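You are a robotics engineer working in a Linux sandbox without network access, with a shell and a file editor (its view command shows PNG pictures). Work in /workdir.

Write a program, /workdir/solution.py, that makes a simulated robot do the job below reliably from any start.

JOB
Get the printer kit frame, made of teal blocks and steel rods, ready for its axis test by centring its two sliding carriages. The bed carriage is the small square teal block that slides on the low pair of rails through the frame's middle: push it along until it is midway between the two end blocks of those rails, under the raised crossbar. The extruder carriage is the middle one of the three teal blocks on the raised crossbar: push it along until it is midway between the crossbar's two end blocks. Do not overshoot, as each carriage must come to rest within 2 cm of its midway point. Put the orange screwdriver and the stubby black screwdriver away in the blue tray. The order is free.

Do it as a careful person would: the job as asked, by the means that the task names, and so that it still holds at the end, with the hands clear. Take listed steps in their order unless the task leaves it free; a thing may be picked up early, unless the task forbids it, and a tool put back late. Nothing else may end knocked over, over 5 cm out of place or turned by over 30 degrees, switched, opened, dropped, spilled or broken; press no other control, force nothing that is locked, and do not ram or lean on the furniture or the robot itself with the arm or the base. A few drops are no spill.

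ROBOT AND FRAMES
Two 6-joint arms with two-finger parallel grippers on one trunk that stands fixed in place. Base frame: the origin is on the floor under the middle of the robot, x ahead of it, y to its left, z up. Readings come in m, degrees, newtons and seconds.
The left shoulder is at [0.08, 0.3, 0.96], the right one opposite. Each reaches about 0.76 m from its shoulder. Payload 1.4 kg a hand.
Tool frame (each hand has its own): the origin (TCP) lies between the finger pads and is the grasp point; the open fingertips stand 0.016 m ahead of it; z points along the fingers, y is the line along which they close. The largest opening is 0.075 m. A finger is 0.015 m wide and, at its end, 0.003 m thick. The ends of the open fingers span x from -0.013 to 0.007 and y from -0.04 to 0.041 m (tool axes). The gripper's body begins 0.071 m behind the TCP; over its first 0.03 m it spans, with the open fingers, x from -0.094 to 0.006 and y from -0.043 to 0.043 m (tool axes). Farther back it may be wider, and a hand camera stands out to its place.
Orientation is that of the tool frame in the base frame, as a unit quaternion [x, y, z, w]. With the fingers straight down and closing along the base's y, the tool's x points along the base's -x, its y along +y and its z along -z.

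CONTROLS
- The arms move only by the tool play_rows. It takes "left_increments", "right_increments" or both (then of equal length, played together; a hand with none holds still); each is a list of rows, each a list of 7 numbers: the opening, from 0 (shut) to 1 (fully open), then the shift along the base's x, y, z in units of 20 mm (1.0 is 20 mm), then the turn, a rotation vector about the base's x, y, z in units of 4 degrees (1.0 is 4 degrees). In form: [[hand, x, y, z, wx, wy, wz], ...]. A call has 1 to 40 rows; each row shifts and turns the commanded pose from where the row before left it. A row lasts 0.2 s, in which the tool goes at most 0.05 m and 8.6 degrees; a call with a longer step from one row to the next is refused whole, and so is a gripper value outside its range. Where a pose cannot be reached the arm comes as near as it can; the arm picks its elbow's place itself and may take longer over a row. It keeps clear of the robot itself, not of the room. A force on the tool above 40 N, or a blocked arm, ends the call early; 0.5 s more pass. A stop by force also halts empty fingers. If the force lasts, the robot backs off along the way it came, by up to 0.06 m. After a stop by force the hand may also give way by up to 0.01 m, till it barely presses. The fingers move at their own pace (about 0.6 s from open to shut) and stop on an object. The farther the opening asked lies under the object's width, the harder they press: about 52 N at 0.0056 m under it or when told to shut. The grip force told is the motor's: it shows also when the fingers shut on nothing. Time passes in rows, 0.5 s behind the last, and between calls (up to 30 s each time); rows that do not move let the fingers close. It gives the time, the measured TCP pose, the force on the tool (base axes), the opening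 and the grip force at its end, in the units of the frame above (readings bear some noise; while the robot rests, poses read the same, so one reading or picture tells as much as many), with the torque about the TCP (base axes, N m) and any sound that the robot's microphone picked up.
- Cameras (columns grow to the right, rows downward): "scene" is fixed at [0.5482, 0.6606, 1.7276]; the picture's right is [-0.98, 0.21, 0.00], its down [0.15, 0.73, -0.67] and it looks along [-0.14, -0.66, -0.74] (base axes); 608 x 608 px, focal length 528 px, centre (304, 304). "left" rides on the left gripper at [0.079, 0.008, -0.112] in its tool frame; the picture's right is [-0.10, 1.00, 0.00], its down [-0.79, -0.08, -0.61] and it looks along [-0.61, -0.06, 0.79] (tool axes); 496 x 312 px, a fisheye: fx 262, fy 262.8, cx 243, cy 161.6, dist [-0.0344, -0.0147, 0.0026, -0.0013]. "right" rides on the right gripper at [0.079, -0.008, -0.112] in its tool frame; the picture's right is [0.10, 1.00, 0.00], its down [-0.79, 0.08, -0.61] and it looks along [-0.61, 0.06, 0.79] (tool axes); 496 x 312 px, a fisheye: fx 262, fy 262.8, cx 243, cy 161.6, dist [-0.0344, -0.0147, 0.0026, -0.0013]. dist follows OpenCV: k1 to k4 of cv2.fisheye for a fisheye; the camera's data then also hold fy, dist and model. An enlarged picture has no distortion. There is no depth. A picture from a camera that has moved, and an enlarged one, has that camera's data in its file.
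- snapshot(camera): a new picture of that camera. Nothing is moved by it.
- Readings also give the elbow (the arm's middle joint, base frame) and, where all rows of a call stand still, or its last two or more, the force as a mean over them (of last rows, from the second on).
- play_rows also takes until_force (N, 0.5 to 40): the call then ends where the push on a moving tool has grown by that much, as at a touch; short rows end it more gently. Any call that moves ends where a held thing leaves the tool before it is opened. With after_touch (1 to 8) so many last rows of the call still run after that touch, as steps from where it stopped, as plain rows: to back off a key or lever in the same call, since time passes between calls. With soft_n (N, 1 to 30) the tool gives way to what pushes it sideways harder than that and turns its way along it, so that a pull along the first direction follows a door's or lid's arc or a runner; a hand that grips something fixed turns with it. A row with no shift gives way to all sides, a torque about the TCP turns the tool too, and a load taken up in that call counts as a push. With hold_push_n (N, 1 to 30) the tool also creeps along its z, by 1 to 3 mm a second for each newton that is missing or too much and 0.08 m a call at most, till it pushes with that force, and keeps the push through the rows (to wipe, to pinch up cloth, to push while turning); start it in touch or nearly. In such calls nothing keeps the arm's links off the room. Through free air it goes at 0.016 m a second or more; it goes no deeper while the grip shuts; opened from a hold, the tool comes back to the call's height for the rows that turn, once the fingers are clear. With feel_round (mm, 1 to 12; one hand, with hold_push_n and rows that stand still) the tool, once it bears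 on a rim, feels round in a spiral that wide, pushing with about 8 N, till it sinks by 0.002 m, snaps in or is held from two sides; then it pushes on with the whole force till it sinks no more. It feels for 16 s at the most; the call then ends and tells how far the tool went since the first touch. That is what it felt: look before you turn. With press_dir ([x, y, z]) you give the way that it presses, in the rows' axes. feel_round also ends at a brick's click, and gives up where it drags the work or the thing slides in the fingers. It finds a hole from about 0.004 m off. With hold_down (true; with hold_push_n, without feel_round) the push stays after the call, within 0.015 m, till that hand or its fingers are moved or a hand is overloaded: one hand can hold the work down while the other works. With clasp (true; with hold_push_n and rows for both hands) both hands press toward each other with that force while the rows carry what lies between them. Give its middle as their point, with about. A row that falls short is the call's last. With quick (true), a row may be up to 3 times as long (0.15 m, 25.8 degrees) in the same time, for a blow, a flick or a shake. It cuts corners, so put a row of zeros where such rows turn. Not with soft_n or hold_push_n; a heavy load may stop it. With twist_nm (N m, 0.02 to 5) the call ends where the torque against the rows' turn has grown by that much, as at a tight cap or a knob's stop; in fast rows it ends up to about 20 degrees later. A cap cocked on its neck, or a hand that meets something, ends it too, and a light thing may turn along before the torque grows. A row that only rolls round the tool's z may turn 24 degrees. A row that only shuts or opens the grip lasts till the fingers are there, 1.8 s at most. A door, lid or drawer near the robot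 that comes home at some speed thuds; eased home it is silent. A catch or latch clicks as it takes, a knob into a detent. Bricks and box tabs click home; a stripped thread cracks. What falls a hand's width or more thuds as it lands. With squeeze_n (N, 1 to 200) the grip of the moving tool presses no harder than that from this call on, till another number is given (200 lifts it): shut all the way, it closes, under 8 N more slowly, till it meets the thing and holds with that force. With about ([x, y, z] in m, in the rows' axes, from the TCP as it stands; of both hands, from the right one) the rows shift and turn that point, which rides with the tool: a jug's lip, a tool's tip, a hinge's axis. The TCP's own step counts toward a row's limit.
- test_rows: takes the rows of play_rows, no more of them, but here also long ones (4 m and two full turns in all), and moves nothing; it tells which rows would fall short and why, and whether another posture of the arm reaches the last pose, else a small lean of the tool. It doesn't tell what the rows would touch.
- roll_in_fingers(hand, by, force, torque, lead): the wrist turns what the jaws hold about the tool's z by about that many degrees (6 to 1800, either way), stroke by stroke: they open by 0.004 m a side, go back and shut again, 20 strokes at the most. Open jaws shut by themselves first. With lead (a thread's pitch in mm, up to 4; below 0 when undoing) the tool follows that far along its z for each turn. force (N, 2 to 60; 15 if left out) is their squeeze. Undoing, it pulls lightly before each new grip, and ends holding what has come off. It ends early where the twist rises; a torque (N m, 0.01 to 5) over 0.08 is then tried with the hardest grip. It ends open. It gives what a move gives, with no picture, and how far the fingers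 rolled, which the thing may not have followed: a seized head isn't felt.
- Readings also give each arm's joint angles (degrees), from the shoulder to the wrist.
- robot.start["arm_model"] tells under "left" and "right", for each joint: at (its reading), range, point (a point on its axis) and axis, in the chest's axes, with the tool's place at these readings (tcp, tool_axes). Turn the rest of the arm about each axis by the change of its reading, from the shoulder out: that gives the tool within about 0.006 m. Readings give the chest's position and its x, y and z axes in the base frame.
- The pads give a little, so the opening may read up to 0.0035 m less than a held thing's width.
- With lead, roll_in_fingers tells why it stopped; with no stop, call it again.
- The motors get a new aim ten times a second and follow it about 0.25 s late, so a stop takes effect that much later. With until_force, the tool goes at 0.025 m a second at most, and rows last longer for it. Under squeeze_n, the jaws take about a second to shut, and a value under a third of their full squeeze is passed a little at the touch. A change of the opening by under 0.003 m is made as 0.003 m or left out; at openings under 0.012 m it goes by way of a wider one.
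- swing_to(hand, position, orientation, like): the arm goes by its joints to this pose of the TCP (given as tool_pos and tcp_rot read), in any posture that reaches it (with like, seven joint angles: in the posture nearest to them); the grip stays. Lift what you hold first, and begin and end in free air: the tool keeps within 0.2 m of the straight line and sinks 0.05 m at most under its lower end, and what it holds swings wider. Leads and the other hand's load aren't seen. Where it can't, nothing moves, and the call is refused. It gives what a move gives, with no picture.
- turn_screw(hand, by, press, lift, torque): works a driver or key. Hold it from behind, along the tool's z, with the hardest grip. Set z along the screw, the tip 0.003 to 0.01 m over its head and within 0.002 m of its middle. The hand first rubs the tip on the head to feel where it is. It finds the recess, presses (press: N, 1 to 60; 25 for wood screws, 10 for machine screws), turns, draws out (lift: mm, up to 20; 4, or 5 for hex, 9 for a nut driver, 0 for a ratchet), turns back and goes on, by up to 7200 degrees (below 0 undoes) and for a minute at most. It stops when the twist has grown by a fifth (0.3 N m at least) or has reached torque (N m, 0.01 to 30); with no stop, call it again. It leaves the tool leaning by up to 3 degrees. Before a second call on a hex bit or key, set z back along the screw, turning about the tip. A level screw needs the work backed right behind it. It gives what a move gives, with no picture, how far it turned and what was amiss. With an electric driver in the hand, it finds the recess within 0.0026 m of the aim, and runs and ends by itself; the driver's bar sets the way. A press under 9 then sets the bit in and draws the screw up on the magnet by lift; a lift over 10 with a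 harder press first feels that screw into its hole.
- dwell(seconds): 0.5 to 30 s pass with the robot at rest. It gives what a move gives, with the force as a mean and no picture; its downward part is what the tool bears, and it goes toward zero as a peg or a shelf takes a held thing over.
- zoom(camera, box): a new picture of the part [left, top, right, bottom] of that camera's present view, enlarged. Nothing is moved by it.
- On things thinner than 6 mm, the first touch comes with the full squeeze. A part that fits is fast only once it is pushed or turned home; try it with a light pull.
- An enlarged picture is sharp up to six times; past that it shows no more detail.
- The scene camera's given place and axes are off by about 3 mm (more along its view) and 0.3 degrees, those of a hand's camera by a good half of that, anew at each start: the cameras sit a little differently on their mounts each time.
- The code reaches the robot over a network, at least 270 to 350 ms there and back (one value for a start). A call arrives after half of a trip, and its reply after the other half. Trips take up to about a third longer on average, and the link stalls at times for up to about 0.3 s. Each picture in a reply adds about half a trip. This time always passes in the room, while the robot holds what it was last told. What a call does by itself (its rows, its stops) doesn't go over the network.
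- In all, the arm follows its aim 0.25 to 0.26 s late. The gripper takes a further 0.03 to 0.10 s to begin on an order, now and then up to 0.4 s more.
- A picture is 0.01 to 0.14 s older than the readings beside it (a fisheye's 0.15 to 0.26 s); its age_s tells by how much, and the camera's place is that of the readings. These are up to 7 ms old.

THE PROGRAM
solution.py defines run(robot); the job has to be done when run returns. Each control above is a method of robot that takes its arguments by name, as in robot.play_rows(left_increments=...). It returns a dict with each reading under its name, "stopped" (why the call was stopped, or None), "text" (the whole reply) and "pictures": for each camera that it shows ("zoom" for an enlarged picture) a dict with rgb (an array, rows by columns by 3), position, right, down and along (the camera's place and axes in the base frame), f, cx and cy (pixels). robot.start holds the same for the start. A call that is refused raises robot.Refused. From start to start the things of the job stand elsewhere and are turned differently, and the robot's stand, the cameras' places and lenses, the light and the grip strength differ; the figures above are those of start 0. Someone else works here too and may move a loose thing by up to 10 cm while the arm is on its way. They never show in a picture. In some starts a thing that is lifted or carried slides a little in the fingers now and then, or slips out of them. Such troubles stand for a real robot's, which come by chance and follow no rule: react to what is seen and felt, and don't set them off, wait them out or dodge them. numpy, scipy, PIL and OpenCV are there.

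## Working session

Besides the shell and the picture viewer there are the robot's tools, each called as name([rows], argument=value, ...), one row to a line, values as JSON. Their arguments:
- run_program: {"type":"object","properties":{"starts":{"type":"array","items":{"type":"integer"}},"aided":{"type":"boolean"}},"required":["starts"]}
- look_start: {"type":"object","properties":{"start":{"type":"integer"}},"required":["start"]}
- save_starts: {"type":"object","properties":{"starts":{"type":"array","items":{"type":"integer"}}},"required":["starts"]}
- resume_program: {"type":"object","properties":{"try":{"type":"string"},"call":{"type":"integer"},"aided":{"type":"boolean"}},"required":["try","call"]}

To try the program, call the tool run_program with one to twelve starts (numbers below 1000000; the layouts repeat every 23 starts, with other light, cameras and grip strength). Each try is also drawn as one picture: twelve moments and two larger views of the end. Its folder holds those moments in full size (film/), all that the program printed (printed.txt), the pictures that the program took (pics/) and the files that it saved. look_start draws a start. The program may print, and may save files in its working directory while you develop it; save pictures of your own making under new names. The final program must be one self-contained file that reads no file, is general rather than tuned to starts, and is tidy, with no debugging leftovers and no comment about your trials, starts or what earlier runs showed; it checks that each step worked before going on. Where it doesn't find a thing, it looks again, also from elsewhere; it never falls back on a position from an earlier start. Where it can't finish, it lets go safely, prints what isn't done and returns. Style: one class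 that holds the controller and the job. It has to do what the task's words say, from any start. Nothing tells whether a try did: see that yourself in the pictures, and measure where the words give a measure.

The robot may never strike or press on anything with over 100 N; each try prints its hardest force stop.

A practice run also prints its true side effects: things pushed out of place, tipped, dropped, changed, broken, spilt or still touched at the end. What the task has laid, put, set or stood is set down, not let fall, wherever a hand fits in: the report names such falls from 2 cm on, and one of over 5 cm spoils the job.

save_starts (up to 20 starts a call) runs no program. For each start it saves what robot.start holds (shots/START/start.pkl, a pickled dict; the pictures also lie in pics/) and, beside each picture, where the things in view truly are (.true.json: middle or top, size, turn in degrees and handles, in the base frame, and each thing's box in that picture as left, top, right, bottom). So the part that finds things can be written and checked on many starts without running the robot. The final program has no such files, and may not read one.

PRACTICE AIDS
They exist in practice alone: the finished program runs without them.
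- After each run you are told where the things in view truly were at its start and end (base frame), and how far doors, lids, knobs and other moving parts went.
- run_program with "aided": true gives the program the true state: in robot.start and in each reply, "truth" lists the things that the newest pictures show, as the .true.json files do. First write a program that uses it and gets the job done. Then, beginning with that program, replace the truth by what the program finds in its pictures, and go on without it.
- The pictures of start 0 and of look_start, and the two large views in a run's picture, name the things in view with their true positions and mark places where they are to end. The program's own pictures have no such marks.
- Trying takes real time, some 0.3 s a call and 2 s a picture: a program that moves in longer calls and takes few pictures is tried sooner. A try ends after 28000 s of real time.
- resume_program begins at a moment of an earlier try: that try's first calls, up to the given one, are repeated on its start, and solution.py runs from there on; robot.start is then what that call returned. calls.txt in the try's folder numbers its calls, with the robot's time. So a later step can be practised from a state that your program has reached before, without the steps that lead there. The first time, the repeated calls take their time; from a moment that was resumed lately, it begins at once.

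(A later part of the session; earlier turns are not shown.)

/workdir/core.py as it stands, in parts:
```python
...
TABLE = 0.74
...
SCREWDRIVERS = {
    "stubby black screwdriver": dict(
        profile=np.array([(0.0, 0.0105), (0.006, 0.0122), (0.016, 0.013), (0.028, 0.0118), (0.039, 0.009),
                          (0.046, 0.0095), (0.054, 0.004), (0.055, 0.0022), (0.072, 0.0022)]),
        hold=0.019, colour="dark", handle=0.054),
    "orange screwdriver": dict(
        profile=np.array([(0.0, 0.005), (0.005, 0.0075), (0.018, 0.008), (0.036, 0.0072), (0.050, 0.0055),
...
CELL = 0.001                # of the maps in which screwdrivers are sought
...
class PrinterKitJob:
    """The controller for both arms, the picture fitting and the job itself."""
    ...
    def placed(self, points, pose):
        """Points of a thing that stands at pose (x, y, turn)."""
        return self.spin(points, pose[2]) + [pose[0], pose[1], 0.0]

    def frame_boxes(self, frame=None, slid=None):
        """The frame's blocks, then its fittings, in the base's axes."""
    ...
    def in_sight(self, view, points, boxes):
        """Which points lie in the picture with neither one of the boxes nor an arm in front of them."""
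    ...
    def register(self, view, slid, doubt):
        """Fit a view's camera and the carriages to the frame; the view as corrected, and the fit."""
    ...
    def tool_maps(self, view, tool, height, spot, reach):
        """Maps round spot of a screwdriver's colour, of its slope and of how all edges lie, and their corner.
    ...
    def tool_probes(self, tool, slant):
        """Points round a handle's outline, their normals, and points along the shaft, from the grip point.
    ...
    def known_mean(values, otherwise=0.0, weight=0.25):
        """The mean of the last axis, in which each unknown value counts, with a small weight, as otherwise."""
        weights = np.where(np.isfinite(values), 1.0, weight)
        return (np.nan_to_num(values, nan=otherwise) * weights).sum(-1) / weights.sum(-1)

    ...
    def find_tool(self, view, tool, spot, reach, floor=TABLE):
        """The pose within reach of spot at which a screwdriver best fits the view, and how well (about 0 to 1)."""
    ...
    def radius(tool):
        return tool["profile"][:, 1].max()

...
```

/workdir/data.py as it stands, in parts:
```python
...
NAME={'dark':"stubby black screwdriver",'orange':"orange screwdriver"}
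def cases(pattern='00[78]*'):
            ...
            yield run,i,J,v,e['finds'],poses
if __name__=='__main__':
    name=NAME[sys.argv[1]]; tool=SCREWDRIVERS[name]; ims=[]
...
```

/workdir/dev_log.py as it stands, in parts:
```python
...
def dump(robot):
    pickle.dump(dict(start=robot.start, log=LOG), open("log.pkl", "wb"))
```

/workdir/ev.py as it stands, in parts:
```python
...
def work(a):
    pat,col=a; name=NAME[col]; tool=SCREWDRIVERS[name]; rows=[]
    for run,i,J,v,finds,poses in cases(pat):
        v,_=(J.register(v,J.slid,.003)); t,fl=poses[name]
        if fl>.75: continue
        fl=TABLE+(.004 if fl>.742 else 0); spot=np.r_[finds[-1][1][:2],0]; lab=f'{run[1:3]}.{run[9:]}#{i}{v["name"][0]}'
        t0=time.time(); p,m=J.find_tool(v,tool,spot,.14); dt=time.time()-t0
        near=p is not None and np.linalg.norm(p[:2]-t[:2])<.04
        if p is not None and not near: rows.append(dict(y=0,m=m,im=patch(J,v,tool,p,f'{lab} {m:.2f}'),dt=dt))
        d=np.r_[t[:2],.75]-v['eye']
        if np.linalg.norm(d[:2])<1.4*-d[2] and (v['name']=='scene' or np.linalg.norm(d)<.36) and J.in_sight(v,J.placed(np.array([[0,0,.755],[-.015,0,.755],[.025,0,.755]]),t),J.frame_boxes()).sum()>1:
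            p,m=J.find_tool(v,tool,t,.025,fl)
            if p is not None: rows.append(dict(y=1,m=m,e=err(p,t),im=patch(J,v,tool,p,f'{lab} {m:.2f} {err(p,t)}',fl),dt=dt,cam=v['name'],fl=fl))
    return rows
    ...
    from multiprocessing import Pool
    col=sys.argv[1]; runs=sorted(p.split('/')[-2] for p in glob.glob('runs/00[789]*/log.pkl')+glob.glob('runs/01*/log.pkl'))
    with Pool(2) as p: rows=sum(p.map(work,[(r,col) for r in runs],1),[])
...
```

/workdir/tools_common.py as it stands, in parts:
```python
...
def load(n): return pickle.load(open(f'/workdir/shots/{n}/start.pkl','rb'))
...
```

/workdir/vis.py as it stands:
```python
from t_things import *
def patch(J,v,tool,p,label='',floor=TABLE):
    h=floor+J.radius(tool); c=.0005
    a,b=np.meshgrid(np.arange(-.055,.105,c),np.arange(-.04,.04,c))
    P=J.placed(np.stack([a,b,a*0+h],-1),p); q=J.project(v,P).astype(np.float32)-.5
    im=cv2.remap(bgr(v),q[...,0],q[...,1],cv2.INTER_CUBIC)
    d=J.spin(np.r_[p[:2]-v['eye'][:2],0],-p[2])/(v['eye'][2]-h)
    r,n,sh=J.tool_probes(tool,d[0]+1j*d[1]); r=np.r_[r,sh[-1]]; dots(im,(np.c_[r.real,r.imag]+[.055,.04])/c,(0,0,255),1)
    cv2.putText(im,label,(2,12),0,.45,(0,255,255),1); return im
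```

View /tmp/a.png

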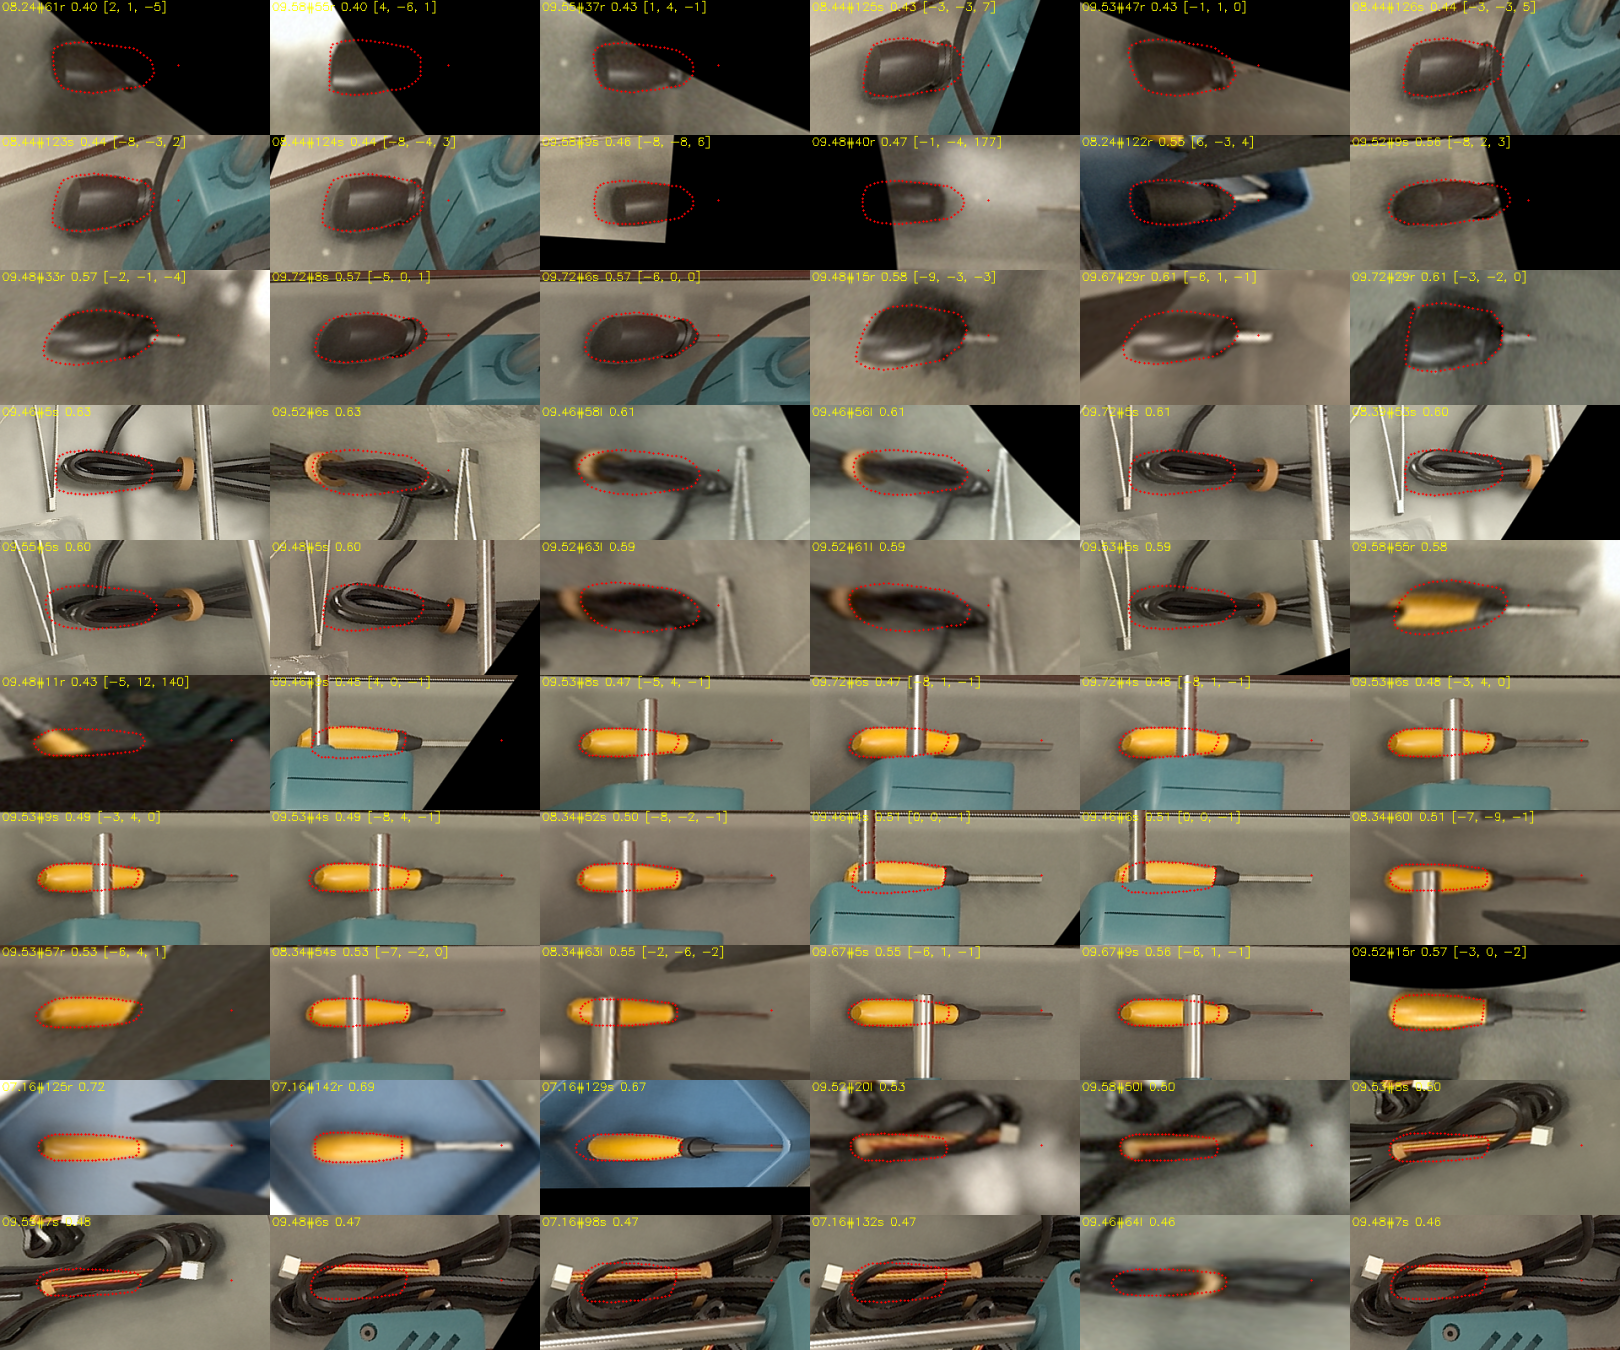

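```bash
cd /workdir && cat > exp.py <<'E'
from data import *
import core, os
NAMES='inward aligned weakest seen shaft beside beyond fill worstfill flank beyondfill'.split()
W=np.load('W2.npy') if os.path.exists('W2.npy') else np.array([.27,0,.4,.15,.22,-.14,-.06,.1,.1,.1,0])
def feats(self,maps,probes,poses):
    (colour, slope, edges, corner), (rim, normals, shaft) = maps, probes
    heading = np.exp(1j * poses[:, 2:])
    def at(values, points):
        cells = (((poses[:, :2] - corner) @ [[1], [1j]]) + heading * points) / CELL + 0.5 + 0.5j
        return values[tuple(part.astype(int).clip(0, len(values) - 1) for part in (cells.real, cells.imag))]
    def lengthwise(points): return self.known_mean(-(at(edges, points) * heading.conj() ** 2).real)
    inward = -(at(slope, rim) * (normals * heading).conj()).real
    aligned = (at(edges, rim) * (normals * heading).conj() ** 2).real
    def weakest(a,o): return np.sort(self.known_mean(a.reshape(len(poses), 6, -1), o, 1.0))[:, :2].mean(1)
    beside, beyond = shaft.real + 5 * shaft.imag * 1j, shaft[-4:] + 0.012
    inner=at(colour,rim-.004*normals); fill=np.clip((inner-at(colour,rim+.005*normals))/.5,-1,1)
    mid=np.nansum(inner,1,keepdims=True)/np.maximum(np.isfinite(inner).sum(1,keepdims=True),1)
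    def lighter(p): return self.known_mean(np.clip((mid-at(colour,p))/.5,-1,1),.5)
    return np.stack([self.known_mean(inward*np.abs(inward)),self.known_mean(aligned),weakest(aligned,.45),np.isfinite(aligned).mean(1),lengthwise(shaft),lengthwise(beside),lengthwise(beyond),
        self.known_mean(fill),weakest(fill,.6),lighter(shaft.real+3*shaft.imag*1j),lighter(np.r_[beyond,beyond+.01])],1)
LAST={}
def tool_fit(self,maps,probes,poses):
    F=feats(self,maps,probes,poses); s=F@W; LAST[float(s.max())]=F[s.argmax()]; return s
core.PrinterKitJob.tool_fit=tool_fit
def views(pat):
    path=f'/workdir/runs/{pat}/reg.pkl'; C=pickle.load(open(path,'rb')) if os.path.exists(path) else {}
    for run,i,J,v,finds,poses in cases(pat):
        if i not in C: v2,_=J.register(v,J.slid,.003); C[i]={k:v2[k] for k in('eye','axes','arms')}
        if run=='007_start16' and i>113: poses['orange screwdriver']=(np.array([.318,-.06,.227]),.744 if i>123 else .8)
        yield run,i,J,dict(v,**C[i]),finds,poses
    pickle.dump(C,open(path,'wb'))
def work(pat):
    rows=[]
    for run,i,J,v,finds,poses in views(pat):
      for col,name in NAME.items():
        tool=SCREWDRIVERS[name]; t,fl=poses[name]; LAST.clear()
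        if fl>.75: continue
        fl=TABLE+(.004 if fl>.742 else 0); spot=np.r_[finds[-1][1][:2],0]; lab=f'{run[1:3]}.{run[9:]}#{i}{v["name"][0]}'
        p,m=J.find_tool(v,tool,spot,.14)
        if p is not None and np.linalg.norm(p[:2]-t[:2])>.04: rows.append(dict(y=0,m=m,im=patch(J,v,tool,p,f'{lab} {m:.2f}')[::2,::2],F=LAST[m],col=col))
        d=np.r_[t[:2],.75]-v['eye']
        if np.linalg.norm(d[:2])<1.4*-d[2] and (v['name']=='scene' or np.linalg.norm(d)<.36) and J.in_sight(v,J.placed(np.array([[0,0,.755],[-.015,0,.755],[.025,0,.755]]),t),J.frame_boxes()).sum()>1:
            p,m=J.find_tool(v,tool,t,.025,fl)
            if p is not None: rows.append(dict(y=1,m=m,e=err(p,t),im=patch(J,v,tool,p,f'{lab} {m:.2f} {err(p,t)}',fl)[::2,::2],cam=v['name'],fl=fl,F=LAST[m],col=col,run=run,i=i,p=p))
    return rows
if __name__=='__main__':
    from multiprocessing import Pool
    runs=sorted(p.split('/')[-2] for p in glob.glob('runs/00[789]*/log.pkl')+glob.glob('runs/01*/log.pkl'))
    with Pool(2) as p: rows=sum(p.map(work,runs,1),[])
    pickle.dump(rows,open('rows.pkl','wb'))
E
cat > fitw.py <<'E'
import pickle,sys,numpy as np
from scipy.optimize import minimize
np.set_printoptions(suppress=True,precision=2,linewidth=200)
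from exp import NAMES
rows=[r for r in pickle.load(open('rows.pkl','rb')) if r['y']==0 or (r['F'][3]>.6 and abs(r['e'][2])<20)]
X=np.array([r['F'] for r in rows]); y=np.array([r['y'] for r in rows]); dark=np.array([r['col']=='dark' for r in rows])
def fit(use,lam=.03):
    A=np.c_[X[:,use],np.ones(len(X))]; t=2*y-1
    w=minimize(lambda w:np.logaddexp(0,-t*(A@w)).sum()+lam*(w[:-1]**2).sum(),np.zeros(A.shape[1])); return w.x,w.fun
print(NAMES); m=np.array([r['m'] for r in rows])
for d in (1,0): print(X[(y==1)&(dark==d)].mean(0),X[(y==0)&(dark==d)&(m>np.sort(m[(y==0)&(dark==d)])[-30])].mean(0),sep='\n')
use=list(range(len(NAMES)))
while len(use)>3:
    w,f=fit(use); s=X[:,use]@w[:-1]+w[-1]; print(round(f,1),{NAMES[u]:round(float(x),1) for u,x in zip(use,w)},round(w[-1],1),*[(np.percentile(s[(y==1)&(dark==d)],[0,5,50]).round(1).tolist(),np.sort(s[(y==0)&(dark==d)])[::-1][[0,3,10]].round(1).tolist()) for d in (1,0)])
    use=min(([u for u in use if u!=d] for d in use),key=lambda u:fit(u)[1])
E
export OMP_NUM_THREADS=1 OPENBLAS_NUM_THREADS=1; time python3 exp.py; python3 fitw.py
```

```text
['inward', 'aligned', 'weakest', 'seen', 'shaft', 'beside', 'beyond', 'fill', 'worstfill', 'flank', 'beyondfill']
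[ 0.705  0.672  0.545  0.97   0.809 -0.011 -0.049  0.834  0.666  0.926  0.977]
[ 0.576  0.552  0.343  0.898  0.561  0.072 -0.189  0.808  0.634  0.709  0.719]
[0.776 0.862 0.664 0.916 0.726 0.069 0.145 0.968 0.898 0.983 0.961]
[0.177 0.453 0.354 0.72  0.503 0.059 0.052 0.305 0.157 0.598 0.621]
31.4 {'inward': 8.1, 'aligned': 6.0, 'weakest': 8.2, 'seen': 4.0, 'shaft': 7.3, 'beside': -5.7, 'beyond': -0.9, 'fill': 1.0, 'worstfill': 2.5, 'flank': 2.6, 'beyondfill': 1.7} -25.3 ([-1.5, 1.1, 4.9], [1.5, -0.1, -1.1]) ([2.2, 2.9, 7.7], [-4.4, -5.9, -8.0])
31.5 {'inward': 8.3, 'aligned': 6.2, 'weakest': 8.2, 'seen': 4.1, 'shaft': 7.2, 'beside': -5.6, 'beyond': -1.0, 'worstfill': 2.9, 'flank': 2.6, 'beyondfill': 1.7} -25.0 ([-1.5, 1.1, 4.9], [1.4, -0.2, -1.0]) ([2.2, 2.8, 7.7], [-4.2, -5.8, -7.9])
32.0 {'inward': 7.8, 'aligned': 6.1, 'weakest': 8.2, 'seen': 4.3, 'shaft': 7.0, 'beside': -5.7, 'worstfill': 3.4, 'flank': 2.2, 'beyondfill': 2.0} -24.9 ([-1.4, 0.9, 4.9], [1.6, -0.1, -1.3]) ([2.2, 3.0, 7.9], [-4.7, -6.0, -7.5])
33.0 {'inward': 8.7, 'aligned': 6.5, 'weakest': 8.7, 'seen': 4.2, 'shaft': 7.2, 'beside': -6.0, 'worstfill': 3.2, 'beyondfill': 2.5} -24.4 ([-1.4, 1.0, 4.7], [1.7, -0.3, -0.9]) ([2.2, 3.0, 7.7], [-4.4, -6.4, -7.1])
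34.8 {'inward': 9.8, 'aligned': 6.4, 'weakest': 9.2, 'seen': 4.4, 'shaft': 8.0, 'beside': -6.8, 'worstfill': 3.1} -23.8 ([-1.4, 0.9, 4.6], [1.3, -0.0, -1.0]) ([1.6, 2.8, 7.5], [-4.2, -6.3, -7.0])
36.9 {'inward': 11.7, 'aligned': 7.1, 'weakest': 9.1, 'seen': 4.5, 'shaft': 7.7, 'beside': -6.3} -23.5 ([-1.5, 0.7, 4.7], [1.1, 0.2, -1.0]) ([0.4, 2.6, 6.7], [-2.5, -5.5, -6.3])
40.3 {'inward': 13.7, 'weakest': 11.7, 'seen': 4.9, 'shaft': 7.1, 'beside': -5.5} -21.4 ([-1.6, 0.7, 4.8], [0.9, 0.6, -0.8]) ([-0.6, 1.8, 6.0], [-3.6, -6.0, -7.2])
47.2 {'inward': 15.4, 'weakest': 10.8, 'shaft': 7.7, 'beside': -4.7} -18.2 ([-1.9, 0.7, 4.2], [2.1, 0.5, -0.8]) ([-1.3, 1.8, 5.8], [-4.4, -6.2, -6.9])
real	6m39.454s
user	12m6.147s
sys	0m7.840s
```

```bash
cd /workdir && python3 -c "
import numpy as np; np.save('W2.npy',np.array([.25,.16,.23,.11,.2,-.17,0,0,.08,0,0]))" && cat > prof.py <<'E'
from exp import *
col=sys.argv[1]; tool=SCREWDRIVERS[NAME[col]]
rows={(r['run'],r['i']):r for r in pickle.load(open('rows.pkl','rb')) if r['y'] and r['col']==col and r['F'][3]>.85 and abs(r['e'][2])<15}
D=[]
for pat in sorted({k[0] for k in rows}):
    for run,i,J,v,finds,poses in views(pat):
        if (run,i) in rows:
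            r=rows[run,i]; h=r['fl']+J.radius(tool); p=r['p']; D.append([J.tool_maps(v,tool,h,p,.11),p,(p[:2]-v['eye'][:2])@[1,1j]/(v['eye'][2]-h)*np.exp(-1j*p[2])])
sten=np.array(list(itertools.product(range(-1,2),repeat=3)))*[.0008,.0005,.025]
def score(t,upd=False):
    s=[]
    for d in D:
        m=J.tool_fit(d[0],J.tool_probes(t,d[2]),d[1]+sten); s.append(m.max())
        if upd: d[1]=d[1]+sten[m.argmax()]
    return np.mean(s)
P=tool['profile']; best=score(tool,True); print(len(D),best); n=(P[:,0]<=tool['handle']+.003).sum()
for it in range(4):
    for k in list(range(n))+[-1,-2]:
        for ax,st in ((1,.0005),(0,.0015)):
            if ax==0 and k==0 or ax==1 and k<0: continue
            for sg in (1,-1):
                t=dict(tool,profile=tool['profile'].copy())
                if k==-2: t['handle']+=sg*st
                else: t['profile'][k,ax]+=sg*st
                if (np.diff(t['profile'][:,0])<=0).any(): continue
                s=score(t)
                if s>best+.0005: best,tool=s,t; break
    best=score(tool,True); print(best,(tool['profile']*1000).round(1).tolist(),tool['handle'])
E
export OMP_NUM_THREADS=1 OPENBLAS_NUM_THREADS=1; (python3 prof.py dark > /tmp/pd.txt 2>&1 &  python3 prof.py orange > /tmp/po.txt 2>&1; wait); cat /tmp/pd.txt /tmp/po.txt
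```

```text
127 0.7390703291665583
0.75963450012456 [[0.0, 10.5], [4.5, 12.2], [16.0, 12.5], [28.0, 11.3], [39.0, 9.0], [46.0, 9.5], [54.0, 3.5], [56.5, 2.2], [70.5, 2.2]] 0.054
0.7633741315155922 [[0.0, 10.0], [3.0, 11.7], [16.0, 12.5], [28.0, 11.3], [39.0, 9.0], [46.0, 9.5], [54.0, 3.5], [56.5, 2.2], [69.0, 2.2]] 0.054
0.7658512699887194 [[0.0, 9.5], [3.0, 11.7], [16.0, 12.5], [28.0, 11.3], [39.0, 9.0], [46.0, 9.5], [54.0, 3.5], [58.0, 2.2], [67.5, 2.2]] 0.054
0.7678799148260458 [[0.0, 9.0], [3.0, 11.7], [16.0, 12.5], [28.0, 11.3], [39.0, 9.0], [46.0, 9.5], [54.0, 3.5], [59.5, 2.2], [66.0, 2.2]] 0.054
62 0.811586233870385
0.8405096381535736 [[0.0, 5.5], [3.5, 7.5], [18.0, 8.5], [34.5, 7.7], [50.0, 5.0], [57.0, 5.8], [65.0, 3.0], [66.0, 2.0], [112.0, 2.0]] 0.0535
0.8477544182752212 [[0.0, 6.0], [3.5, 7.5], [18.0, 8.5], [34.5, 7.7], [50.0, 4.5], [57.0, 5.8], [65.0, 3.0], [66.0, 2.0], [110.5, 2.0]] 0.0535
0.8493459685767598 [[0.0, 5.5], [3.5, 7.5], [18.0, 8.5], [34.5, 7.7], [50.0, 4.5], [57.0, 5.8], [65.0, 3.0], [66.0, 2.0], [110.5, 2.0]] 0.0535
0.8504070486869904 [[0.0, 5.5], [3.5, 7.5], [19.5, 8.5], [34.5, 7.7], [50.0, 4.5], [57.0, 5.8], [65.0, 3.0], [66.0, 2.0], [110.5, 2.0]] 0.0535
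```

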